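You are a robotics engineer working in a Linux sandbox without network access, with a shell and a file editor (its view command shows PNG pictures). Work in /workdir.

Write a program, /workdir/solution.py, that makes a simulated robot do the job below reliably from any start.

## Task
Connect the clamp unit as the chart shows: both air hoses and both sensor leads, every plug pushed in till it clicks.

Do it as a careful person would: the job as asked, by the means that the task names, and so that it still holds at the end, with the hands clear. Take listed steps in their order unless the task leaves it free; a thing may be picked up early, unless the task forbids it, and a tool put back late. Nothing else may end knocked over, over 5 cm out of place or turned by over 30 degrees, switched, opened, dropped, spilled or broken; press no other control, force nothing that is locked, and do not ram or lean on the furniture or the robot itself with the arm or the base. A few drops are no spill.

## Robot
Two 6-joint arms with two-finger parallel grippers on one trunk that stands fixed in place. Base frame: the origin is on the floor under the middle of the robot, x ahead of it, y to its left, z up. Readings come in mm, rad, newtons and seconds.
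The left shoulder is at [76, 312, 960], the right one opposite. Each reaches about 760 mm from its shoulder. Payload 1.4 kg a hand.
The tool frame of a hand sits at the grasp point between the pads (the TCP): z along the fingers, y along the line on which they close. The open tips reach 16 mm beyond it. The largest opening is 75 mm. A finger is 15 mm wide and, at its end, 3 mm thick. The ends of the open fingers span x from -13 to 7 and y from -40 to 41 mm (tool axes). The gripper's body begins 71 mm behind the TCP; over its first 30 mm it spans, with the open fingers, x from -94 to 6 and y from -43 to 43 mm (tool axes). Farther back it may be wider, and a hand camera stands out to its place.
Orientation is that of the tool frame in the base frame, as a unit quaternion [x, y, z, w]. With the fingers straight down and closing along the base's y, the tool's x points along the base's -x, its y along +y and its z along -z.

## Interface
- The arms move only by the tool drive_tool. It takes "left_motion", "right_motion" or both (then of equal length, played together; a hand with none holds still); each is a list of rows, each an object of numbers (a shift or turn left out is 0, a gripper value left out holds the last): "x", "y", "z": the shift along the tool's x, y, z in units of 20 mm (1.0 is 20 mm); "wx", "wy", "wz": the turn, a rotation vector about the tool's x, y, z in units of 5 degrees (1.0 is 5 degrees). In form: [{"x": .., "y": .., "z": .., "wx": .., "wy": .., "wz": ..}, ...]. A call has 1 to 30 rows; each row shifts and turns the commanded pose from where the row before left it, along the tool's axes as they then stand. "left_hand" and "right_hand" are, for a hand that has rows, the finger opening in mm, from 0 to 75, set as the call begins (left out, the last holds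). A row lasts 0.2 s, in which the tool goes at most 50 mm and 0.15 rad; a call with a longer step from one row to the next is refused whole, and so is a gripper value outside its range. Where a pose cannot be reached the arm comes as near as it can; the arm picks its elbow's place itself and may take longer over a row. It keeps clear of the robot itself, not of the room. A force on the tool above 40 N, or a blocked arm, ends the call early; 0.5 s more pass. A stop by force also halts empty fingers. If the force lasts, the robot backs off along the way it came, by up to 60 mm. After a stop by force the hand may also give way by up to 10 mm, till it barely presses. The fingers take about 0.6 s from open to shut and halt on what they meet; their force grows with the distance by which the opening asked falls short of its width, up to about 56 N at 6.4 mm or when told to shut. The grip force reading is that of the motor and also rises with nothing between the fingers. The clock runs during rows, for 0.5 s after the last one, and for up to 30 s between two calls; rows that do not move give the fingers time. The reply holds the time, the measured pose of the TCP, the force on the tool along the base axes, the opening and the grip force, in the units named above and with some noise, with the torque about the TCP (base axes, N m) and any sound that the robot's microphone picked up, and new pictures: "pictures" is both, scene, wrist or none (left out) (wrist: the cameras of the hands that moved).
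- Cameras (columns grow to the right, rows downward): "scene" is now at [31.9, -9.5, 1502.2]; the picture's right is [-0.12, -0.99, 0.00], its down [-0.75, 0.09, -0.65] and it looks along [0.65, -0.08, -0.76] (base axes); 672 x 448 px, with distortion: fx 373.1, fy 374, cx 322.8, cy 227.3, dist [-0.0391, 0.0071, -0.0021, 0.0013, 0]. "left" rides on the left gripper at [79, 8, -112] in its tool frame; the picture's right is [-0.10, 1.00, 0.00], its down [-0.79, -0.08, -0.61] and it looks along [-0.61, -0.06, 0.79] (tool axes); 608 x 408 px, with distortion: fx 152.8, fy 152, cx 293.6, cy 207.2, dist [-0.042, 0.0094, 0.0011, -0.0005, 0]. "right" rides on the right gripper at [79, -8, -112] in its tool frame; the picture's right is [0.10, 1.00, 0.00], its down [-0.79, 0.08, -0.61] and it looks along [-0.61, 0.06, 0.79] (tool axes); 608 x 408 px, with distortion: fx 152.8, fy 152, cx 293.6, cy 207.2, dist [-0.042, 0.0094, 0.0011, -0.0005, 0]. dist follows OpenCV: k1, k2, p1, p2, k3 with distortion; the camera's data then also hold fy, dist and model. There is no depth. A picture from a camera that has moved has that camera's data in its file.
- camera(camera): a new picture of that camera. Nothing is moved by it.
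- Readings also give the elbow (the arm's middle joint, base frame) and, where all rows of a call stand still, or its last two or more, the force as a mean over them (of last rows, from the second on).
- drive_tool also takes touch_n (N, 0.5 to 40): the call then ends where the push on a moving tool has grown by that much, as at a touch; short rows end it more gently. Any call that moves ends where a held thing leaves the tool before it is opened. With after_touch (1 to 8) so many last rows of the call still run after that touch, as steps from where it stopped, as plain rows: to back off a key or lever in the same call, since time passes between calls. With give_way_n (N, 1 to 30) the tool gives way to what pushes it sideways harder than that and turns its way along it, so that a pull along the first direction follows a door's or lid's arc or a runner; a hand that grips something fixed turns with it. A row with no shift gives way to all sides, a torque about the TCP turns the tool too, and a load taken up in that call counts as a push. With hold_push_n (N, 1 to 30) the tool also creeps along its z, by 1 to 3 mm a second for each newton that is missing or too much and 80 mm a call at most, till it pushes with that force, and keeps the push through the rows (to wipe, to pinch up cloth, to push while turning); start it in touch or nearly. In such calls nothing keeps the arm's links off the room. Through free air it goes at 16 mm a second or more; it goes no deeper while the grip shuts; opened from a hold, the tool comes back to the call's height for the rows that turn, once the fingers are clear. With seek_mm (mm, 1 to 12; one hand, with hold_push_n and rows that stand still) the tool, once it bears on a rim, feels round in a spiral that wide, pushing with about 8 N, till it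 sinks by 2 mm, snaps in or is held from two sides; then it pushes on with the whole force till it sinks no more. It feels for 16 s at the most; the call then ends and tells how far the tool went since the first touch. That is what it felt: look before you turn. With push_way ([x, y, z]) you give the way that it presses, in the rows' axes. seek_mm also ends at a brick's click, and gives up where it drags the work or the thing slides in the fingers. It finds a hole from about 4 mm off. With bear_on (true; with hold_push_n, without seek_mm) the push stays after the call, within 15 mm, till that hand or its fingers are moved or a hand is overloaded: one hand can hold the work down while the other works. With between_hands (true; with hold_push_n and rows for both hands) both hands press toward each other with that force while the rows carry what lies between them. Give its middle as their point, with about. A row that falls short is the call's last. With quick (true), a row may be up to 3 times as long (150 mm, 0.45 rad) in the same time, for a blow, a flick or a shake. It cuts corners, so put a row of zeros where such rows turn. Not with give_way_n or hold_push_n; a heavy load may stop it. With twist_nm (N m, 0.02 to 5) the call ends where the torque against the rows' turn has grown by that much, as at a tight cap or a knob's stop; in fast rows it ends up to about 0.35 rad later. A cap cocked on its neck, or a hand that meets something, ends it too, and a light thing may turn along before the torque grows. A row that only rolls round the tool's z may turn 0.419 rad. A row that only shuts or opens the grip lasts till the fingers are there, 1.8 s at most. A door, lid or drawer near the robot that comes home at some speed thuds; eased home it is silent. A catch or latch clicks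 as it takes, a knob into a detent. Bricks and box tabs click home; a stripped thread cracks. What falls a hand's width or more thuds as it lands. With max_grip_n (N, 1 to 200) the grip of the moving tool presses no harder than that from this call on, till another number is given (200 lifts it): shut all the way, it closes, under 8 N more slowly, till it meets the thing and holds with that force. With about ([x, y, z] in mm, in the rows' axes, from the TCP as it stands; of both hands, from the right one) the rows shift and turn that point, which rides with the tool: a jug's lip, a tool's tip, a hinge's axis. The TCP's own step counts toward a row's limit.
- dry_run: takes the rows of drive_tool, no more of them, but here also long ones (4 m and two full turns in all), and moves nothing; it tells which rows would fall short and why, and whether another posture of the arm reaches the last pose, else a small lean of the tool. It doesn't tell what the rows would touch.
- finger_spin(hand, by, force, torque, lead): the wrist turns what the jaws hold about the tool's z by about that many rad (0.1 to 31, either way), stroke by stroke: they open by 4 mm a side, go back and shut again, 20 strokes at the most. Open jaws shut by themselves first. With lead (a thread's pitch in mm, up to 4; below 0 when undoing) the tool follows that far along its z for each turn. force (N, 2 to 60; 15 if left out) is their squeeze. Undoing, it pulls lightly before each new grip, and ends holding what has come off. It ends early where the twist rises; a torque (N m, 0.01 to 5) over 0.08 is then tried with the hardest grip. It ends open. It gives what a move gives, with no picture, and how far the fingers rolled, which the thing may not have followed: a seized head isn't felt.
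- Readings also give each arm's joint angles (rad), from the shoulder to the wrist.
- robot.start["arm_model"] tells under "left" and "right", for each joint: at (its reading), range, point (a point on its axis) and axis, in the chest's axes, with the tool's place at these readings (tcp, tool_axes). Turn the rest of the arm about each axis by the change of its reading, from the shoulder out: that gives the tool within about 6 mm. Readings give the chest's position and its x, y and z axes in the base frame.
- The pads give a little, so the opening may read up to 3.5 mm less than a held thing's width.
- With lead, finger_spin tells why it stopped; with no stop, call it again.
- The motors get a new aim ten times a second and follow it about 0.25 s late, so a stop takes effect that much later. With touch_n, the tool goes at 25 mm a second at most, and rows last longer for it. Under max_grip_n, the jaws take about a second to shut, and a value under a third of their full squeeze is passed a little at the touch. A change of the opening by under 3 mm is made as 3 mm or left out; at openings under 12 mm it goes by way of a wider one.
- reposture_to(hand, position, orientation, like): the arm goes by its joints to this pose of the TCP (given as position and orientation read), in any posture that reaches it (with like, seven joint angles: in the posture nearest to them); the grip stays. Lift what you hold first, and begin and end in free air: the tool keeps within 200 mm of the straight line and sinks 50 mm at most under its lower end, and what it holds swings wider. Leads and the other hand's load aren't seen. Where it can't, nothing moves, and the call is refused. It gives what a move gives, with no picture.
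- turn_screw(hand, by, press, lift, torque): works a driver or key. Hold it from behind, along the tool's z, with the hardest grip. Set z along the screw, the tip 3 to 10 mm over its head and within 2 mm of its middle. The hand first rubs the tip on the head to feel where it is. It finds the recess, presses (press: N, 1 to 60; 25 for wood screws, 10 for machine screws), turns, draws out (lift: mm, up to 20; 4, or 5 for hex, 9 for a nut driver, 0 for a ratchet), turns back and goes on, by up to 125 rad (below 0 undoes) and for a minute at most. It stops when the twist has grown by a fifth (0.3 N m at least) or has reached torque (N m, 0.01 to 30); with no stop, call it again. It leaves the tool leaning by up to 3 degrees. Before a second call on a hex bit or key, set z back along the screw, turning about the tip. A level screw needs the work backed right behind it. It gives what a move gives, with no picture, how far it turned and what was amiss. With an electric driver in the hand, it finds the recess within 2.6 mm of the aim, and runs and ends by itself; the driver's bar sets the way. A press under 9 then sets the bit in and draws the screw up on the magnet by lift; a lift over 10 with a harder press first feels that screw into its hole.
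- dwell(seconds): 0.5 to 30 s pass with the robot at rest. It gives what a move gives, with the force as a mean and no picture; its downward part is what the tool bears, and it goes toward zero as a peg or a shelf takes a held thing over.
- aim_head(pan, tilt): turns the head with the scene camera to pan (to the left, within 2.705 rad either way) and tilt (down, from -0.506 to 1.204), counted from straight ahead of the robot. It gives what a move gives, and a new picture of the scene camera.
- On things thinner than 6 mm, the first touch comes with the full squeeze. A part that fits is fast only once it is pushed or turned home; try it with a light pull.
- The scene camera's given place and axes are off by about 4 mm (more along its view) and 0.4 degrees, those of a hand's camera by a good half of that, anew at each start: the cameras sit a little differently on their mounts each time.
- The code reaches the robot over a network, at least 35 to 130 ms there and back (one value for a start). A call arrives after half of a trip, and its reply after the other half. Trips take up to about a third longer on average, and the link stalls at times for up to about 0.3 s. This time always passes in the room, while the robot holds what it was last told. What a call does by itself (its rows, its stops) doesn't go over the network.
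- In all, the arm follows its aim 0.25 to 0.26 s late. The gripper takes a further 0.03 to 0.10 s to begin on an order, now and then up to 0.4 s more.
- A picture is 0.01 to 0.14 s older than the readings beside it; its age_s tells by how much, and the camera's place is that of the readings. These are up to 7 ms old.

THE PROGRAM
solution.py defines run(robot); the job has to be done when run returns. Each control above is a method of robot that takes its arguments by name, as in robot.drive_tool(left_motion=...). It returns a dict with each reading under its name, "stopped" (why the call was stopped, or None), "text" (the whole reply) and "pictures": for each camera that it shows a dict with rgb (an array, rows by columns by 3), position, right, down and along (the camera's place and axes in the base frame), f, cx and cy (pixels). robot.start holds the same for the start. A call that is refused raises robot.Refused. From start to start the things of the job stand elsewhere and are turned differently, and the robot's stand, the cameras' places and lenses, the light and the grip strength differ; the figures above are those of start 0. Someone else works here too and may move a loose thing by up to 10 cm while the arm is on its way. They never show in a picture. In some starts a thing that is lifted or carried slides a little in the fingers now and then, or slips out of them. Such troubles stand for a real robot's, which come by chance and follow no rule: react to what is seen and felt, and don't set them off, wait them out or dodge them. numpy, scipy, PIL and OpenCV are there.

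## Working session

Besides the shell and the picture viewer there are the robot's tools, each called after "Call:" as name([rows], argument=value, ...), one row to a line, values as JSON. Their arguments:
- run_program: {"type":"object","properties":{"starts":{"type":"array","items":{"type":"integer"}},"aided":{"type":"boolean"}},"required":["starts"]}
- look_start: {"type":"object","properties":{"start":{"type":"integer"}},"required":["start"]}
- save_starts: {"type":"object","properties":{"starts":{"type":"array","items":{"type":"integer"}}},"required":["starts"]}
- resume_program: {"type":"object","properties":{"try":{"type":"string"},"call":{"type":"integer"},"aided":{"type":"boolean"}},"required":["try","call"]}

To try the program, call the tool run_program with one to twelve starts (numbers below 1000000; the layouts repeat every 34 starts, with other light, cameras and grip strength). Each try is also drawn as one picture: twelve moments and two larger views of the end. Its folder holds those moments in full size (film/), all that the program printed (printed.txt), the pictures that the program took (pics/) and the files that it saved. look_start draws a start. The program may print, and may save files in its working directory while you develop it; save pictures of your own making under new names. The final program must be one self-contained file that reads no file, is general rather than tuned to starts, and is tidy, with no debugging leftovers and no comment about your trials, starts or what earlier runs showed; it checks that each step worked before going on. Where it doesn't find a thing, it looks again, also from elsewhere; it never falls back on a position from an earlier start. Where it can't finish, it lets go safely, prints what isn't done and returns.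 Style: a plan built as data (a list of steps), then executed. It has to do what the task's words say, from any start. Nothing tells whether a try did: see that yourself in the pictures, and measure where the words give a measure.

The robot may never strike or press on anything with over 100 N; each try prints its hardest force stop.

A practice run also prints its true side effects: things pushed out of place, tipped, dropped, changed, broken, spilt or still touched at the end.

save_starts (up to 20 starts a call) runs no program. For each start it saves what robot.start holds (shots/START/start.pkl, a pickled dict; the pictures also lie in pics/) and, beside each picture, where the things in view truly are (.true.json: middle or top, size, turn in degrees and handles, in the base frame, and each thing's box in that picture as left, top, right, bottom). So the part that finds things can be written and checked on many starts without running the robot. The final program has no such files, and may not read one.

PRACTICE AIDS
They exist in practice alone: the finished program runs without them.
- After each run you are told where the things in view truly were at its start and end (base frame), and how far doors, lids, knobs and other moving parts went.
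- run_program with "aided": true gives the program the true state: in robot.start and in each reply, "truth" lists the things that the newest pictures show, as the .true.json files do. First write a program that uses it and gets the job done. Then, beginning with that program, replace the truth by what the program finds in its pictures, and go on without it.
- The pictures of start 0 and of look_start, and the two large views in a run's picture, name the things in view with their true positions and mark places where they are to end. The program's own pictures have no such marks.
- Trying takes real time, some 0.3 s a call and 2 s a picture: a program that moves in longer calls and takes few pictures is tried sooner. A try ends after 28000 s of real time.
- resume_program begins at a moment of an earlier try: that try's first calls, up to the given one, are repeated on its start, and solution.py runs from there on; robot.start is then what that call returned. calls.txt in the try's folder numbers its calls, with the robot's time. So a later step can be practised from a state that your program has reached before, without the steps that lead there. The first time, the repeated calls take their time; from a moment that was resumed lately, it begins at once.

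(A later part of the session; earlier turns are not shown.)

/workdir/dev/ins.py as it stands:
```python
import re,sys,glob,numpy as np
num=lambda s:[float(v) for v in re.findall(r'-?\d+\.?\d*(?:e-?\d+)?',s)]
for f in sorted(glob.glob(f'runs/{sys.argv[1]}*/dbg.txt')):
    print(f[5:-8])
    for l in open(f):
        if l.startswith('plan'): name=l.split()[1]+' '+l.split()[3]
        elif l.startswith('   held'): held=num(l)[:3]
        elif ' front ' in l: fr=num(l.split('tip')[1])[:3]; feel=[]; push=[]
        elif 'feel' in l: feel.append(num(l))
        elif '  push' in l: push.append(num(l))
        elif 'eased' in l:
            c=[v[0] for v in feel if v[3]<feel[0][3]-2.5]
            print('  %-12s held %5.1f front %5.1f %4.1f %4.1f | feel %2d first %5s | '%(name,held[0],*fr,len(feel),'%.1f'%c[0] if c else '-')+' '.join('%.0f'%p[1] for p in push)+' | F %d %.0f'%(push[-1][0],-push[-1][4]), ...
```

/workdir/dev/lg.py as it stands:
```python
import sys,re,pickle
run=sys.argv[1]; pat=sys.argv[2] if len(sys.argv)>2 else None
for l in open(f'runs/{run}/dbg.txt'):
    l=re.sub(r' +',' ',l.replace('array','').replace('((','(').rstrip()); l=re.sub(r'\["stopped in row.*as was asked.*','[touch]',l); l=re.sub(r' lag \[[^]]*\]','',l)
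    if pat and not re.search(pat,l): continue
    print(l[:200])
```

Call:
run_program(starts=[68,71,72,73,74,76,78,80,95,96,97,101], aided=true)

```text
start 68: the program ran to its end; ended at 936 s after 481 calls; force stops 1, the hardest at 41 N; side effects: none; picture: runs/020_start68/film.png
truly, at the start (base frame, mm): blue air hose middle [661.0, 522.0, 744.0]; blue hose plug middle [559.0, 510.0, 747.0], turned -62.0 degrees; blue hose plug middle [594.0, 443.0, 747.0], turned -62.0 degrees; black air hose middle [417.0, 140.0, 744.0]; black hose plug middle [457.0, 325.0, 747.0], turned -12.0 degrees; black hose plug middle [376.0, -45.0, 747.0], turned -12.0 degrees; yellow sensor lead middle [405.0, -240.0, 744.0]; yellow sensor plug middle [421.0, -51.0, 747.0], turned -5.0 degrees; yellow sensor plug middle [388.0, -429.0, 747.0], turned -5.0 degrees; green sensor lead middle [590.0, -352.0, 744.0]; green sensor plug middle [487.0, -370.0, 747.0], turned -58.0 degrees; green sensor plug middle [528.0, -434.0, 747.0], turned -58.0 degrees
truly, at the end (base frame, mm): blue air hose middle [404.0, 201.0, 780.0]; blue hose plug middle [500.0, 155.0, 790.0], turned 90.0 degrees; blue hose plug middle [499.0, 245.0, 790.0], turned 89.0 degrees; black air hose middle [410.0, 187.0, 782.0]; black hose plug middle [499.0, 294.0, 790.0], turned -88.0 degrees; black hose plug middle [499.0, 80.0, 790.0], turned 90.0 degrees; yellow sensor lead middle [417.0, -96.0, 767.0]; yellow sensor plug middle [499.0, 10.0, 790.0], turned -89.0 degrees; yellow sensor plug middle [499.0, -210.0, 789.0], turned -94.0 degrees; green sensor lead middle [410.0, -93.0, 771.0]; green sensor plug middle [499.0, -85.0, 790.0], turned 90.0 degrees; green sensor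 plug middle [375.0, -159.0, 750.0], turned -77.0 degrees
yellow lead: the right arm: stopped in row 8 (right hand): the force on the tool passed its limit at 41 N (the readings are from after the stop); the commanded pose is now the measured one
Not done: green lead to X3

start 71: the program ran to its end; ended at 552 s after 291 calls; force stops 0; side effects: none; picture: runs/020_start71/film.png
truly, at the start (base frame, mm): blue air hose middle [552.0, 432.0, 744.0]; blue hose plug middle [474.0, 500.0, 747.0], turned -110.0 degrees; blue hose plug middle [448.0, 428.0, 747.0], turned -110.0 degrees; black air hose middle [388.0, 219.0, 744.0]; black hose plug middle [356.0, 406.0, 747.0], turned 10.0 degrees; black hose plug middle [420.0, 33.0, 747.0], turned 10.0 degrees; yellow sensor lead middle [391.0, -236.0, 744.0]; yellow sensor plug middle [391.0, -46.0, 747.0], turned 0.0 degrees; yellow sensor plug middle [391.0, -425.0, 747.0], turned 0.0 degrees; green sensor lead middle [561.0, -427.0, 744.0]; green sensor plug middle [469.0, -379.0, 747.0], turned -96.0 degrees; green sensor plug middle [461.0, -455.0, 747.0], turned -96.0 degrees
truly, at the end (base frame, mm): blue air hose middle [354.0, 201.0, 781.0]; blue hose plug middle [450.0, 155.0, 790.0], turned 90.0 degrees; blue hose plug middle [449.0, 245.0, 790.0], turned 90.0 degrees; black air hose middle [361.0, 187.0, 782.0]; black hose plug middle [450.0, 295.0, 790.0], turned -89.0 degrees; black hose plug middle [449.0, 80.0, 790.0], turned 90.0 degrees; yellow sensor lead middle [363.0, -99.0, 776.0]; yellow sensor plug middle [449.0, 10.0, 790.0], turned -90.0 degrees; yellow sensor plug middle [449.0, -210.0, 790.0], turned -89.0 degrees; green sensor lead middle [361.0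, -170.0, 780.0]; green sensor plug middle [449.0, -255.0, 791.0], turned 90.0 degrees; green sensor plug middle [449.0, -85.0, 790.0], turned 90.0 degrees
All eight plugs clicked and are in their sockets.

start 72: the program ran to its end; ended at 605 s after 320 calls; force stops 0; side effects: none; picture: runs/020_start72/film.png
truly, at the start (base frame, mm): blue air hose middle [579.0, 444.0, 744.0]; blue hose plug middle [477.0, 428.0, 747.0], turned -60.0 degrees; blue hose plug middle [515.0, 362.0, 747.0], turned -60.0 degrees; black air hose middle [405.0, 194.0, 744.0]; black hose plug middle [401.0, 384.0, 747.0], turned 1.0 degrees; black hose plug middle [409.0, 5.0, 747.0], turned 1.0 degrees; yellow sensor lead middle [369.0, -300.0, 744.0]; yellow sensor plug middle [381.0, -111.0, 747.0], turned -4.0 degrees; yellow sensor plug middle [357.0, -489.0, 747.0], turned -4.0 degrees; green sensor lead middle [651.0, -448.0, 744.0]; green sensor plug middle [548.0, -430.0, 747.0], turned -79.0 degrees; green sensor plug middle [563.0, -504.0, 747.0], turned -79.0 degrees
truly, at the end (base frame, mm): blue air hose middle [354.0, 152.0, 780.0]; blue hose plug middle [450.0, 105.0, 790.0], turned 90.0 degrees; blue hose plug middle [450.0, 195.0, 790.0], turned 89.0 degrees; black air hose middle [360.0, 137.0, 781.0]; black hose plug middle [449.0, 244.0, 790.0], turned -89.0 degrees; black hose plug middle [449.0, 30.0, 790.0], turned 90.0 degrees; yellow sensor lead middle [363.0, -149.0, 776.0]; yellow sensor plug middle [449.0, -40.0, 790.0], turned -89.0 degrees; yellow sensor plug middle [449.0, -260.0, 790.0], turned -91.0 degrees; green sensor lead middle [361.0, -220.0, 779.0]; green sensor plug middle [449.0, -305.0, 790.0],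 turned 90.0 degrees; green sensor plug middle [449.0, -135.0, 790.0], turned 90.0 degrees
All eight plugs clicked and are in their sockets.

start 73: the program ran to its end; ended at 552 s after 290 calls; force stops 0; side effects: none; picture: runs/020_start73/film.png
truly, at the start (base frame, mm): blue air hose middle [553.0, 425.0, 744.0]; blue hose plug middle [452.0, 401.0, 747.0], turned -55.0 degrees; blue hose plug middle [495.0, 339.0, 747.0], turned -55.0 degrees; black air hose middle [344.0, 190.0, 744.0]; black hose plug middle [362.0, 379.0, 747.0], turned -5.0 degrees; black hose plug middle [327.0, 2.0, 747.0], turned -5.0 degrees; yellow sensor lead middle [318.0, -306.0, 744.0]; yellow sensor plug middle [322.0, -116.0, 747.0], turned -1.0 degrees; yellow sensor plug middle [314.0, -495.0, 747.0], turned -1.0 degrees; green sensor lead middle [631.0, -476.0, 744.0]; green sensor plug middle [530.0, -448.0, 747.0], turned -84.0 degrees; green sensor plug middle [538.0, -524.0, 747.0], turned -84.0 degrees
truly, at the end (base frame, mm): blue air hose middle [354.0, 102.0, 781.0]; blue hose plug middle [449.0, 55.0, 790.0], turned 89.0 degrees; blue hose plug middle [450.0, 145.0, 790.0], turned 90.0 degrees; black air hose middle [360.0, 87.0, 782.0]; black hose plug middle [450.0, 195.0, 790.0], turned -89.0 degrees; black hose plug middle [449.0, -20.0, 790.0], turned 90.0 degrees; yellow sensor lead middle [363.0, -199.0, 776.0]; yellow sensor plug middle [449.0, -90.0, 790.0], turned -90.0 degrees; yellow sensor plug middle [449.0, -310.0, 790.0], turned -90.0 degrees; green sensor lead middle [361.0, -270.0, 780.0]; green sensor plug middle [449.0, -355.0, 790.0], turned 90.0 degrees; green sensor plug middle [449.0, -185.0, 790.0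], turned 90.0 degrees
All eight plugs clicked and are in their sockets.

start 74: the program ran to its end; ended at 645 s after 344 calls; force stops 0; side effects: none; picture: runs/020_start74/film.png
truly, at the start (base frame, mm): blue air hose middle [624.0, 335.0, 744.0]; blue hose plug middle [521.0, 350.0, 747.0], turned -77.0 degrees; blue hose plug middle [538.0, 276.0, 747.0], turned -77.0 degrees; black air hose middle [464.0, 138.0, 744.0]; black hose plug middle [456.0, 327.0, 747.0], turned 3.0 degrees; black hose plug middle [473.0, -52.0, 747.0], turned 3.0 degrees; yellow sensor lead middle [406.0, -369.0, 744.0]; yellow sensor plug middle [407.0, -180.0, 747.0], turned 0.0 degrees; yellow sensor plug middle [406.0, -559.0, 747.0], turned 0.0 degrees; green sensor lead middle [629.0, -519.0, 744.0]; green sensor plug middle [527.0, -502.0, 747.0], turned -78.0 degrees; green sensor plug middle [542.0, -576.0, 747.0], turned -78.0 degrees
truly, at the end (base frame, mm): blue air hose middle [404.0, 51.0, 780.0]; blue hose plug middle [499.0, 5.0, 790.0], turned 90.0 degrees; blue hose plug middle [499.0, 95.0, 790.0], turned 90.0 degrees; black air hose middle [411.0, 38.0, 781.0]; black hose plug middle [499.0, 145.0, 790.0], turned -89.0 degrees; black hose plug middle [499.0, -70.0, 790.0], turned 90.0 degrees; yellow sensor lead middle [412.0, -249.0, 778.0]; yellow sensor plug middle [499.0, -140.0, 790.0], turned -88.0 degrees; yellow sensor plug middle [499.0, -360.0, 790.0], turned -89.0 degrees; green sensor lead middle [411.0, -320.0, 780.0]; green sensor plug middle [499.0, -405.0, 790.0], turned 90.0 degrees; green sensor plug middle [499.0, -235.0, 790.0], turned 90.0 degrees
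black hose: the plug does not come before socket OPEN
All eight plugs clicked and are in their sockets.

start 76: the program ran to its end; ended at 637 s after 327 calls; force stops 0; side effects: none; picture: runs/020_start76/film.png
truly, at the start (base frame, mm): blue air hose middle [557.0, 314.0, 744.0]; blue hose plug middle [458.0, 345.0, 747.0], turned -86.0 degrees; blue hose plug middle [464.0, 269.0, 747.0], turned -86.0 degrees; black air hose middle [355.0, 147.0, 744.0]; black hose plug middle [337.0, 336.0, 747.0], turned 6.0 degrees; black hose plug middle [374.0, -42.0, 747.0], turned 6.0 degrees; yellow sensor lead middle [328.0, -374.0, 744.0]; yellow sensor plug middle [328.0, -184.0, 747.0], turned 0.0 degrees; yellow sensor plug middle [328.0, -563.0, 747.0], turned 0.0 degrees; green sensor lead middle [572.0, -552.0, 744.0]; green sensor plug middle [469.0, -547.0, 747.0], turned -71.0 degrees; green sensor plug middle [493.0, -619.0, 747.0], turned -72.0 degrees; connection chart middle [695.0, -164.0, 903.0], turned -87.0 degrees
truly, at the end (base frame, mm): blue air hose middle [354.0, 51.0, 780.0]; blue hose plug middle [449.0, 5.0, 790.0], turned 90.0 degrees; blue hose plug middle [449.0, 95.0, 790.0], turned 90.0 degrees; black air hose middle [360.0, 37.0, 781.0]; black hose plug middle [450.0, 145.0, 790.0], turned -89.0 degrees; black hose plug middle [449.0, -70.0, 790.0], turned 90.0 degrees; yellow sensor lead middle [363.0, -249.0, 776.0]; yellow sensor plug middle [449.0, -140.0, 790.0], turned -88.0 degrees; yellow sensor plug middle [449.0, -360.0, 790.0], turned -89.0 degrees; green sensor lead middle [362.0, -320.0, 778.0]; green sensor plug middle [449.0, -405.0, 790.0], turned 90.0 degrees; green sensor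 plug middle [449.0, -235.0, 790.0], turned 90.0 degrees
All eight plugs clicked and are in their sockets.

start 78: the program ran to its end; ended at 557 s after 291 calls; force stops 0; side effects: none; picture: runs/020_start78/film.png
truly, at the start (base frame, mm): blue air hose middle [694.0, 456.0, 744.0]; blue hose plug middle [591.0, 471.0, 747.0], turned -77.0 degrees; black air hose middle [433.0, 156.0, 744.0]; black hose plug middle [405.0, 343.0, 747.0], turned 9.0 degrees; black hose plug middle [462.0, -31.0, 747.0], turned 9.0 degrees; yellow sensor lead middle [394.0, -204.0, 744.0]; yellow sensor plug middle [382.0, -15.0, 747.0], turned 4.0 degrees; yellow sensor plug middle [406.0, -394.0, 747.0], turned 4.0 degrees; green sensor lead middle [588.0, -393.0, 744.0]; green sensor plug middle [490.0, -360.0, 747.0], turned -87.0 degrees; green sensor plug middle [494.0, -436.0, 747.0], turned -87.0 degrees
truly, at the end (base frame, mm): blue air hose middle [404.0, 201.0, 779.0]; blue hose plug middle [500.0, 155.0, 790.0], turned 90.0 degrees; blue hose plug middle [499.0, 245.0, 790.0], turned 89.0 degrees; black air hose middle [411.0, 187.0, 781.0]; black hose plug middle [500.0, 294.0, 790.0], turned -89.0 degrees; black hose plug middle [499.0, 80.0, 790.0], turned 90.0 degrees; yellow sensor lead middle [413.0, -99.0, 778.0]; yellow sensor plug middle [499.0, 10.0, 790.0], turned -90.0 degrees; yellow sensor plug middle [499.0, -210.0, 790.0], turned -89.0 degrees; green sensor lead middle [411.0, -170.0, 780.0]; green sensor plug middle [499.0, -255.0, 790.0], turned 90.0 degrees; green sensor plug middle [499.0, -85.0, 790.0], turned 90.0 degrees
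All eight plugs clicked and are in their sockets.

start 80: the program ran to its end; ended at 686 s after 328 calls; force stops 0; side effects: none; picture: runs/020_start80/film.png
truly, at the start (base frame, mm): blue air hose middle [680.0, 328.0, 744.0]; blue hose plug middle [582.0, 363.0, 747.0], turned -88.0 degrees; blue hose plug middle [585.0, 287.0, 747.0], turned -88.0 degrees; black air hose middle [402.0, 175.0, 744.0]; black hose plug middle [367.0, 362.0, 747.0], turned 10.0 degrees; black hose plug middle [436.0, -11.0, 747.0], turned 10.0 degrees; yellow sensor lead middle [433.0, -363.0, 744.0]; yellow sensor plug middle [451.0, -175.0, 747.0], turned -5.0 degrees; yellow sensor plug middle [414.0, -552.0, 747.0], turned -5.0 degrees; green sensor lead middle [696.0, -454.0, 744.0]; green sensor plug middle [595.0, -480.0, 747.0], turned -55.0 degrees; green sensor plug middle [639.0, -542.0, 747.0], turned -55.0 degrees
truly, at the end (base frame, mm): blue air hose middle [404.0, 101.0, 780.0]; blue hose plug middle [499.0, 55.0, 790.0], turned 90.0 degrees; blue hose plug middle [500.0, 145.0, 790.0], turned 90.0 degrees; black air hose middle [410.0, 87.0, 781.0]; black hose plug middle [499.0, 194.0, 790.0], turned -88.0 degrees; black hose plug middle [499.0, -20.0, 790.0], turned 90.0 degrees; yellow sensor lead middle [413.0, -199.0, 777.0]; yellow sensor plug middle [499.0, -90.0, 790.0], turned -90.0 degrees; yellow sensor plug middle [499.0, -310.0, 790.0], turned -91.0 degrees; green sensor lead middle [366.0, -186.0, 725.0]; green sensor plug middle [499.0, -185.0, 790.0], turned -90.0 degrees; green sensor plug middle [340.0, -186.0, 577.0], turned -158.0 degrees
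blue hose: the plug of the blue hose is not between the fingers
blue hose: the plug of the blue hose is not between the fingers
blue hose: the plug of the blue hose is not between the fingers
blue hose: the plug of the blue hose is not between the fingers
green lead: no loose plug of the green lead is in view
green lead: no loose plug of the green lead is in view
Not done: green lead to X3

start 95: the program ran to its end; ended at 540 s after 298 calls; force stops 0; side effects: none; picture: runs/020_start95/film.png
truly, at the start (base frame, mm): blue air hose middle [538.0, 282.0, 744.0]; blue hose plug middle [442.0, 319.0, 747.0], turned -89.0 degrees; blue hose plug middle [442.0, 243.0, 747.0], turned -90.0 degrees; black air hose middle [378.0, 116.0, 744.0]; black hose plug middle [347.0, 303.0, 747.0], turned 10.0 degrees; black hose plug middle [410.0, -70.0, 747.0], turned 10.0 degrees; yellow sensor lead middle [386.0, -401.0, 744.0]; yellow sensor plug middle [394.0, -212.0, 747.0], turned -2.0 degrees; yellow sensor plug middle [379.0, -590.0, 747.0], turned -2.0 degrees; green sensor lead middle [522.0, -494.0, 744.0]; green sensor plug middle [414.0, -502.0, 747.0], turned -58.0 degrees; green sensor plug middle [455.0, -566.0, 747.0], turned -58.0 degrees; connection chart middle [691.0, -135.0, 903.0], turned -89.0 degrees
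truly, at the end (base frame, mm): blue air hose middle [354.0, 52.0, 781.0]; blue hose plug middle [449.0, 5.0, 790.0], turned 89.0 degrees; blue hose plug middle [449.0, 95.0, 790.0], turned 90.0 degrees; black air hose middle [360.0, 37.0, 782.0]; black hose plug middle [450.0, 145.0, 790.0], turned -89.0 degrees; black hose plug middle [449.0, -70.0, 790.0], turned 90.0 degrees; yellow sensor lead middle [363.0, -249.0, 777.0]; yellow sensor plug middle [449.0, -140.0, 790.0], turned -90.0 degrees; yellow sensor plug middle [449.0, -360.0, 790.0], turned -91.0 degrees; green sensor lead middle [362.0, -313.0, 779.0]; green sensor plug middle [449.0, -405.0, 790.0], turned 89.0 degrees; green sensor plug middle [449.0, -235.0, 790.0], turned 90.0 degrees
All eight plugs clicked and are in their sockets.

start 96: the program ran to its end; ended at 733 s after 312 calls; force stops 0; side effects: none; picture: runs/020_start96/film.png
truly, at the start (base frame, mm): blue air hose middle [649.0, 279.0, 744.0]; blue hose plug middle [580.0, 355.0, 747.0], turned -116.0 degrees; blue hose plug middle [546.0, 287.0, 747.0], turned -116.0 degrees; black air hose middle [442.0, 175.0, 744.0]; black hose plug middle [424.0, 364.0, 747.0], turned 5.0 degrees; black hose plug middle [461.0, -13.0, 747.0], turned 5.0 degrees; yellow sensor lead middle [429.0, -340.0, 744.0]; yellow sensor plug middle [465.0, -154.0, 747.0], turned -11.0 degrees; yellow sensor plug middle [393.0, -526.0, 747.0], turned -11.0 degrees; green sensor lead middle [685.0, -462.0, 744.0]; green sensor plug middle [581.0, -461.0, 747.0], turned -69.0 degrees; green sensor plug middle [609.0, -532.0, 747.0], turned -69.0 degrees
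truly, at the end (base frame, mm): blue air hose middle [404.0, 101.0, 781.0]; blue hose plug middle [500.0, 55.0, 790.0], turned 90.0 degrees; blue hose plug middle [499.0, 145.0, 790.0], turned 89.0 degrees; black air hose middle [410.0, 87.0, 782.0]; black hose plug middle [499.0, 194.0, 790.0], turned -89.0 degrees; black hose plug middle [499.0, -20.0, 790.0], turned 90.0 degrees; yellow sensor lead middle [413.0, -199.0, 778.0]; yellow sensor plug middle [499.0, -90.0, 790.0], turned -90.0 degrees; yellow sensor plug middle [499.0, -310.0, 790.0], turned -91.0 degrees; green sensor lead middle [685.0, -462.0, 744.0]; green sensor plug middle [581.0, -461.0, 747.0], turned -69.0 degrees; green sensor plug middle [609.0, -532.0, 747.0], turned -69.0 degrees
green lead: the plug of the green lead is not between the fingers
green lead: the plug of the green lead is not between the fingers
green lead: the plug of the green lead is not between the fingers
green lead: the plug of the green lead is not between the fingers
green lead: the plug of the green lead is not between the fingers
green lead: the plug of the green lead is not between the fingers
green lead: the plug of the green lead is not between the fingers
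green lead: the plug of the green lead is not between the fingers
green lead: the plug of the green lead is not between the fingers
green lead: the plug of the green lead is not between the fingers
green lead: the plug of the green lead is not between the fingers
green lead: the plug of the green lead is not between the fingers
green lead: the plug of the green lead is not between the fingers
green lead: the plug of the green lead is not between the fingers
Not done: green lead to X3, green lead to PART

start 97: the program ran to its end; ended at 583 s after 305 calls; force stops 0; side effects: none; picture: runs/020_start97/film.png
truly, at the start (base frame, mm): blue air hose middle [583.0, 362.0, 744.0]; blue hose plug middle [486.0, 396.0, 747.0], turned -88.0 degrees; blue hose plug middle [489.0, 320.0, 747.0], turned -88.0 degrees; black air hose middle [432.0, 195.0, 744.0]; black hose plug middle [429.0, 385.0, 747.0], turned 1.0 degrees; black hose plug middle [435.0, 6.0, 747.0], turned 1.0 degrees; yellow sensor lead middle [374.0, -228.0, 744.0]; yellow sensor plug middle [381.0, -39.0, 747.0], turned -2.0 degrees; yellow sensor plug middle [366.0, -418.0, 747.0], turned -2.0 degrees; green sensor lead middle [692.0, -420.0, 744.0]; green sensor plug middle [589.0, -434.0, 747.0], turned -61.0 degrees; green sensor plug middle [626.0, -500.0, 747.0], turned -61.0 degrees
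truly, at the end (base frame, mm): blue air hose middle [404.0, 151.0, 781.0]; blue hose plug middle [499.0, 105.0, 790.0], turned 90.0 degrees; blue hose plug middle [500.0, 195.0, 790.0], turned 90.0 degrees; black air hose middle [410.0, 137.0, 782.0]; black hose plug middle [500.0, 244.0, 790.0], turned -89.0 degrees; black hose plug middle [499.0, 30.0, 790.0], turned 89.0 degrees; yellow sensor lead middle [413.0, -149.0, 778.0]; yellow sensor plug middle [499.0, -40.0, 790.0], turned -90.0 degrees; yellow sensor plug middle [499.0, -260.0, 790.0], turned -91.0 degrees; green sensor lead middle [412.0, -220.0, 779.0]; green sensor plug middle [499.0, -305.0, 790.0], turned 90.0 degrees; green sensor plug middle [499.0, -135.0, 790.0], turned 90.0 degrees
All eight plugs clicked and are in their sockets.

start 101: the program ran to its end; ended at 612 s after 315 calls; force stops 0; side effects: none; picture: runs/020_start101/film.png
truly, at the start (base frame, mm): blue air hose middle [668.0, 491.0, 744.0]; blue hose plug middle [594.0, 563.0, 747.0], turned -113.0 degrees; blue hose plug middle [564.0, 493.0, 747.0], turned -113.0 degrees; black air hose middle [423.0, 211.0, 744.0]; black hose plug middle [452.0, 399.0, 747.0], turned -9.0 degrees; black hose plug middle [395.0, 24.0, 747.0], turned -9.0 degrees; yellow sensor lead middle [441.0, -220.0, 744.0]; yellow sensor plug middle [456.0, -31.0, 747.0], turned -4.0 degrees; yellow sensor plug middle [427.0, -409.0, 747.0], turned -4.0 degrees; green sensor lead middle [680.0, -385.0, 744.0]; green sensor plug middle [593.0, -328.0, 747.0], turned -102.0 degrees; green sensor plug middle [577.0, -402.0, 747.0], turned -102.0 degrees
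truly, at the end (base frame, mm): blue air hose middle [404.0, 251.0, 781.0]; blue hose plug middle [500.0, 205.0, 790.0], turned 90.0 degrees; blue hose plug middle [500.0, 295.0, 790.0], turned 90.0 degrees; black air hose middle [410.0, 237.0, 782.0]; black hose plug middle [500.0, 345.0, 790.0], turned -89.0 degrees; black hose plug middle [499.0, 130.0, 790.0], turned 90.0 degrees; yellow sensor lead middle [413.0, -49.0, 776.0]; yellow sensor plug middle [499.0, 60.0, 790.0], turned -89.0 degrees; yellow sensor plug middle [499.0, -160.0, 790.0], turned -91.0 degrees; green sensor lead middle [412.0, -120.0, 778.0]; green sensor plug middle [499.0, -205.0, 790.0], turned 90.0 degrees; green sensor plug middle [499.0, -35.0, 790.0], turned 90.0 degrees
All eight plugs clicked and are in their sockets.
```

```bash
cd /workdir; python3 dev/ins.py 020 | grep -v " T$"; echo; python3 dev/lg.py 020_start68 '^(?! (feel|push|down|true held))' | cut -c1-190 | sed -n '22,120p'
```

```text
020_start101
  yellow SWITCH held  -2.6 front -10.4 -0.7  0.3 | feel  7 first     - | 4 4 4 5 | F 12 10 yz [-8.44, -3.41] F
020_start68
  black 2      held  -1.4 front -12.3 -0.7 -1.5 | feel 11 first     - | -1 -0 0 2 | F 12 11 yz [0.19, 1.43] F
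020_start71
020_start72
  black 2      held  -1.1 front  -9.3 -1.8  1.2 | feel  9 first  -0.7 | 1 1 1 1 | F 12 17 yz [1.51, 0.31] F
020_start73
020_start74
  yellow X2    held  -2.1 front -12.2  2.1 -0.3 | feel  9 first     - | 0 0 1 0 | F 12 21 yz [2.02, 0.52] F
020_start76
  black OPEN   held  -1.6 front  -8.5  0.3  1.7 | feel 13 first     - | -2 -2 -2 -1 | F 12 11 yz [2.99, -0.74] F
020_start78
020_start80
020_start95
  yellow SWITCH held  -2.4 front  -9.7  0.9  0.9 | feel 11 first   0.1 | 1 1 1 2 | F 12 10 yz [-0.7, 1.16] F
020_start96
020_start97

 found black hose [([-94. , 330.4, 7. , -0.6, 60.9]), 0.95)]
47 touch 0.56 sunk 0.1 t 94.8 at [-97.26 324.68 16.49] F [-0.1, -1.0, 5.3] w 34.4 0.0 [touch]
 between [-95.1 328.8 7.4 -0.9 61.2] 0.94 miss [-1.7 -1.6 0.2 -0.3 0.1 0.5]
48 shut t 96.8 at [-96.25 324.58 17.08] F [0.9, 0.0, 0.5] w 13.3 56.0 []
 held [-1.44 0. 11.31] [-0.89 0. 0.46]
52 front 0.75 tip [-12.3 -0.7 -1.53] t 105.5 at [-49.91 274.54 57.95] F [-1.3, -0.6, 1.2] w 13.3 56.2 []
 eased [0.97 2.38 1.01] [ 0.16 0.15 -1.59] False
73 front 0.72 tip [-12.55 -1.87 2.09] t 134.6 at [-50.3 273.57 61.49] F [-2.6, -0.2, 0.0] w 13.3 56.1 []
 eased [12.8 1.98 2.44] [ 4.46 -0.49 -12.04] True
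resync [ 4.3 4.7 0. -1. 0.2 0.2]
 found yellow lead [([-124.4, -444.4, 7.2, -0.1, -95. ]), 0.95), ([-91.4, -75.9, 7.3, 0.3, 82.6]), 0.95), ([-105.2, -177.6, 7.2, 0.3, -96.9]), 0.76)]
 truth [([-93., -76., 7.]), -5.0, 90), ([-125., -454., 7.]), -5.0, 90)]
plan yellow lead SWITCH right [-91.4 -75.9 7.3 0.3 82.6] 28.0 0.0 [30. 4. 0. 30.]
101 hover 0.66 t 181.1 at [-85.41 -87.29 83.9 ] F [-1.0, 0.9, 1.3] w 35.0 0.1 []
 found yellow lead [([-92.9, -75. , 7.3, -0.2, 85. ]), 0.97)]
105 touch 0.52 sunk -0.4 t 185.9 at [-92.81 -83.06 17.14] F [-0.6, -0.2, 4.3] w 35.0 0.2 [touch]
 between [-92.5 -73.8 7.1 0.3 84.9] 0.96 miss [-0.8 2.3 -0.1 -0.3 -0. 0.2]
106 shut t 187.8 at [-95.21 -82.66 16.94] F [0.7, -0.4, 3.4] w 12.7 56.1 []
 held [-2.82 0. 12.43] [-0.88 0. 0.48]
111 front 0.76 tip [-6.91 1.99 2.79] t 199.4 at [-47.29 -7.7 61.12] F [-1.7, -0.5, -0.5] w 12.7 55.1 []
112 front 0.75 tip [-8.97 -0.31 0.98] t 200.8 at [-49.18 -10.18 59.78] F [-0.6, -0.9, -0.8] w 12.7 56.1 []
 eased [14.03 -1.16 -0.05] [2.32 3.2 2.96] True
resync [ 1.2 0.6 -5.2 0. -1.1 -1.4]
 found yellow lead [([-102.4, -291. , 7.3, -0.3, -69.3]), 0.95), ([-57.5, -15.6, 7.2, -0.3, 22.8]), 0.84), ([-75.3, -22.5, 7.2, -0. , 34.6]), 0.78)]
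 truth [([-16., -14., 50.]), -90.0, 90), ([-102., -300., 7.]), -159.0, 90)]
plan yellow lead X2 right [-102.4 -291. 7.3 -0.3 -69.3] 28.0 0.0 [0.]
134 hover 0.67 t 239.1 at [-114.25 -275.92 85.17] F [0.0, 0.0, 0.7] w 34.7 0.0 []
 found yellow lead [([-101.9, -290.4, 7.5, -0.6, -69.2]), 0.97)]
138 touch 0.58 sunk 0.9 t 244.1 at [-105.58 -283.99 15.53] F [-1.0, 0.7, 4.4] w 34.4 0.1 [touch]
 between [-101.4 -292.2 7.1 0.3 -68.7] 0.96 miss [ 1.7 -1.7 -0.1 0.1 0. -0.1]
139 shut t 246.0 at [-104.78 -283.01 15.52] F [-0.5, -0.4, -0.3] w 12.7 56.1 []
 held [-2.88 0. 12.4 ] [-0.88 -0. 0.47]
143 front 0.68 tip [-12.45 2.65 -1.02] t 255.2 at [ -51.88 -228.98 58.86] F [0.0, -0.4, 0.2] w 12.7 56.2 []
TROUBLE 162 the right arm: stopped in row 8 (right hand): the force on the tool passed its limit at 41 N (the readings are from after the stop); the commanded pose is now the measured one
 found yellow lead [([ -53.9, -236.5, 7.2, -0.3, -35.7]), 0.95), ([-86.6, -18.2, 7.2, -0.1, 28. ]), 0.78), ([-155.2, -127.2, 7.1, -0. , -88.2]), 0.77)]
 truth [([-16., -14., 50.]), -90.0, 90), ([ -52., -243., 7.]), -126.0, 90)]
plan yellow lead X2 right [ -53.9 -236.5 7.2 -0.3 -35.7] 28.0 0.0 [0.]
171 hover 0.70 t 298.1 at [ -62.64 -231.92 81.71] F [0.7, 0.2, 0.6] w 34.7 0.0 ['stops so far: 1, the hardest at 41 N']
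 found yellow lead [([ -54.4, -236.8, 7.5, -0.6, -35.6]), 0.97)]
174 touch 0.56 sunk 0.7 t 302.5 at [ -57.55 -233.21 15.9 ] F [-0.2, 0.6, 5.0] w 34.4 0.2 ['stops so far: 1, the hardest at 41 N', "stopped in row 6 (right hand): the force on the tool change
 between [ -52.8 -237.3 7.2 0.1 -35.4] 0.96 miss [-1.2 0.4 0. 0.4 0.5 0.5]
175 shut t 304.4 at [ -56.74 -233.23 16.1 ] F [-0.3, -1.1, 0.8] w 12.7 55.6 ['stops so far: 1, the hardest at 41 N']
 held [-1.64 -0. 11.7 ] [-0.88 0. 0.48]
179 front 0.68 tip [-11.19 1.74 0.41] t 311.8 at [ -49.56 -229.11 59.93] F [-2.3, 0.2, 0.9] w 12.7 55.8 ['stops so far: 1, the hardest at 41 N']
 eased [16.46 -0.36 0.36] [1.8 1.18 0.05] True
 found blue hose [([ 83.7, 425. , 7.2, 0.5, -152. ]), 0.93), ([ 48.5, 492.8, 7.2, 0.6, -152.6]), 0.93)]
 truth [([ 43., 486., 7.]), -62.0, 90), ([ 78., 419., 7.]), -62.0, 90)]
plan blue hose None left [ 83.7 425. 7.2 0.5 -152. ] 28.0 0.0 [ inf inf inf inf 12.07 14.23]
turn round to [ 0. 465. 7.2 -0. -67.3]
201 hover 0.50 t 353.6 at [ 81.07 419.6 83.63] F [0.5, -0.4, 0.6] w 35.3 0.2 ['stops so far: 1, the hardest at 41 N']
 found blue hose [([ 88.9, 430.1, 7.3, 3.6, -151.4]), 0.95)]
206 touch 0.42 sunk -2.8 t 359.4 at [ 87.15 430.05 19.47] F [-3.5, -1.4, 2.2] w 35.3 0.0 ['stops so far: 1, the hardest at 41 N', "stopped in row 2 (left hand): the force on the tool changed
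 between [ 82.3 431.6 7.1 0.1 -151.3] 0.88 miss [-6.2 0.8 -0. -0.2 0.4 0. ]
210 touch 0.47 sunk -2.7 t 363.1 at [ 79.04 432.65 19.4 ] F [0.3, -0.4, 4.2] w 35.3 0.0 ['stops so far: 1, the hardest at 41 N', "stopped in row 5 (left hand): the force on the tool changed 
 between [ 82.8 431.9 7.2 0.2 -151.1] 0.87 miss [ 2.4 -1.5 0. -0.2 0.5 -0.2]
211 shut t 365.1 at [ 80.95 432.76 20.19] F [-3.5, -1.1, 0.5] w 12.7 55.5 ['stops so far: 1, the hardest at 41 N']
 found blue hose [([ 2.5, 457. , 7.2, 1. , -69.2]), 0.94), ([-74.7, 428.4, 7.2, 1.1, -71.9]), 0.94)]
 truth [([-77., 419., 7.]), 17.0, 90), ([ -0., 448., 7.]), 20.0, 90)]
plan blue hose 4 left [ 2.5 457. 7.2 1. -69.2] 28.0 0.0 [ 0. 25. 25. 25.]
218 hover 0.69 t 386.4 at [ -5.76 462.23 75.82] F [3.3, 1.6, -0.6] w 34.7 0.1 ['stops so far: 1, the hardest at 41 N']
 found blue hose [([ -2.7, 458.9, 7.9, -0.6, -68.2]), 0.96)]
222 touch 0.00 sunk 0.5 t 391.7 at [ -1.98 465.76 16.16] F [-2.4, -1.0, 1.5] w 34.7 0.2 ['stops so far: 1, the hardest at 41 N', "stopped in row 3 (left hand): the force on the tool changed 
 between [ -3.9 460.3 7.1 0.5 -67.5] 0.95 miss [-4.8 1.5 -0. 0.3 1.1 1.2]
223 shut t 393.5 at [ -2.48 465.55 16.06] F [0.4, 0.0, 0.2] w 12.7 55.7 ['stops so far: 1, the hardest at 41 N']
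 held [-0.98 -0. 11.36] [-0.87 0. 0.49]
228 front 0.68 tip [-10.63 -1.12 -0.08] t 407.7 at [-48.39 224.35 59.2 ] F [-2.3, 0.6, -1.0] w 12.7 56.4 ['stops so far: 1, the hardest at 41 N']
 eased [15.92 -0.21 3.13] [ 1.36 -0.13 -11.64] True
 found blue hose [([-51.4, 121.3, 7.2, 0.1, -23.8]), 0.94)]
 truth [([-50., 115., 7.]), 67.0, 90), ([-16., 221., 50.]), 89.0, 91)]
plan blue hose SHUT left [-51.4 121.3 7.2 0.1 -23.8] 28.0 0.0 [0.]
250 hover 0.64 t 444.9 at [-63.45 122.43 80.84] F [-0.6, -0.6, 1.1] w 34.7 0.0 ['stops so far: 1, the hardest at 41 N']
 found blue hose [([-51.9, 121.2, 7.7, 1.1, -22.9]), 0.96)]
253 touch 0.51 sunk -0.4 t 448.7 at [-59.68 124.8 16.75] F [-0.4, 0.3, 4.0] w 34.7 0.1 ['stops so far: 1, the hardest at 41 N', "stopped in row 6 (left hand): the force on the tool changed b
 between [-52.4 121. 7.2 0.6 -23. ] 0.96 miss [ 0. -1. -0. -0. 0.4 0.1]
254 shut t 450.7 at [-59.09 125.08 16.94] F [-0.6, 0.2, 0.4] w 13.3 56.0 ['stops so far: 1, the hardest at 41 N']
 held [-2.23 -0. 12.04] [-0.87 0. 0.48]
258 front 0.62 tip [-11.97 0.55 -1.38] t 457.8 at [-51.07 135.52 57.96] F [-0.8, -0.2, 0.2] w 13.3 55.5 ['stops so far: 1, the hardest at 41 N']
 eased [14.29 -0.12 2.64] [ 2.08 -0.67 -8.6 ] True
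 found green lead [([ 17.8, -451.7, 7.2, 0. , -151.8]), 0.95), ([ -22.2, -387.8, 7.2, 0.4, -146.8]), 0.95)]
 truth [([ -26., -394., 7.]), -58.0, 90), ([ 15., -458., 7.]), -58.0, 90)]
plan green lead None right [ 17.8 -451.7 7.2 0. -151.8] 14.0 0.0 [ inf inf inf inf 10.43 12.85]
turn round to [ 20. -431.7 7.2 -0. 67.4]
282 hover 0.63 t 503.3 at [ 24.22 -447.13 91.44] F [-0.5, -0.5, 0.0] w 34.7 0.1 ['stops so far: 1, the hardest at 41 N']
 found green lead [([ 18.3, -451.8, 7.3, 1.3, -148.1]), 0.96)]
285 touch 0.46 sunk 0.6 t 507.4 at [ 20.63 -450.49 16.24] F [2.3, -0.1, 3.8] w 34.4 0.1 ['stops so far: 1, the hardest at 41 N', "stopped in row 6 (right hand): the force on the tool changed
 between [ 17.5 -454.7 7.1 -0.8 -146.7] 0.88 miss [-1.4 -3.1 -0.1 -0.1 0.4 1.6]
286 shut t 509.5 at [ 22.14 -449.31 17.13] F [0.9, -0.9, 1.8] w 12.7 56.3 ['stops so far: 1, the hardest at 41 N']
resync [ 7.6 1.1 -6.8 0.3 -1.3 -0.7]
 found green lead [([ -4. , -416. , 7.2, 1.5, 117.5]), 0.9), ([ 28.1, -421.4, 7.3, 0.1, 55.3]), 0.89)]
 truth [([ -7., -416., 7.]), -154.0, 91), ([ 29., -420., 8.]), 154.0, 86)]
295 inspect 0.79 t 532.6 at [ -39.4 -410.61 142.49] F [-2.7, 0.9, 0.9] w 74.7 0.1 ['stops so far: 1, the hardest at 41 N']
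 found green lead [([ -5. , -415.8, 7.5, 1.4, 115.4]), 0.94), ([ 26.7, -420.6, 7.6, 0.2, 61.8]), 0.91), ([ 12. , -457.7, 7.4, 0.1, -102.7]), 0.73)]
plan green lead None right [ -5. -415.8 7.5 1.4 115.4] 14.0 0.0 [ inf inf 25. 25. 18.55 20.38]
turn round to [ 0. -435.8 7.2 -0. 76.4]
296 hover 0.59 t 540.1 at [ -11.91 -411.53 84.67] F [-0.4, -0.3, 1.0] w 34.7 0.1 ['stops so far: 1, the hardest at 41 N']
 found green lead [([ -4.6, -415. , 7.3, 1.4, 116.5]), 0.97), ([ 27.7, -419.6, 7.8, 2. , 62.4]), 0.95)]
300 touch 0.44 sunk -0.7 t 545.0 at [ -0.5 -418.62 17.56] F [-2.2, -0.1, 0.8] w 34.7 0.1 ['stops so far: 1, the hardest at 41 N', "stopped in row 2 (right hand): the force on the tool change
 between [ -4.9 -417.5 7.2 -0.1 118.1] 0.96 miss [-3.4 -0.7 -0. -0.1 0.1 1.9]
301 shut t 546.9 at [ -0.8 -418.72 17.36] F [-0.9, 0.8, 0.8] w 12.7 56.0 ['stops so far: 1, the hardest at 41 N']
```

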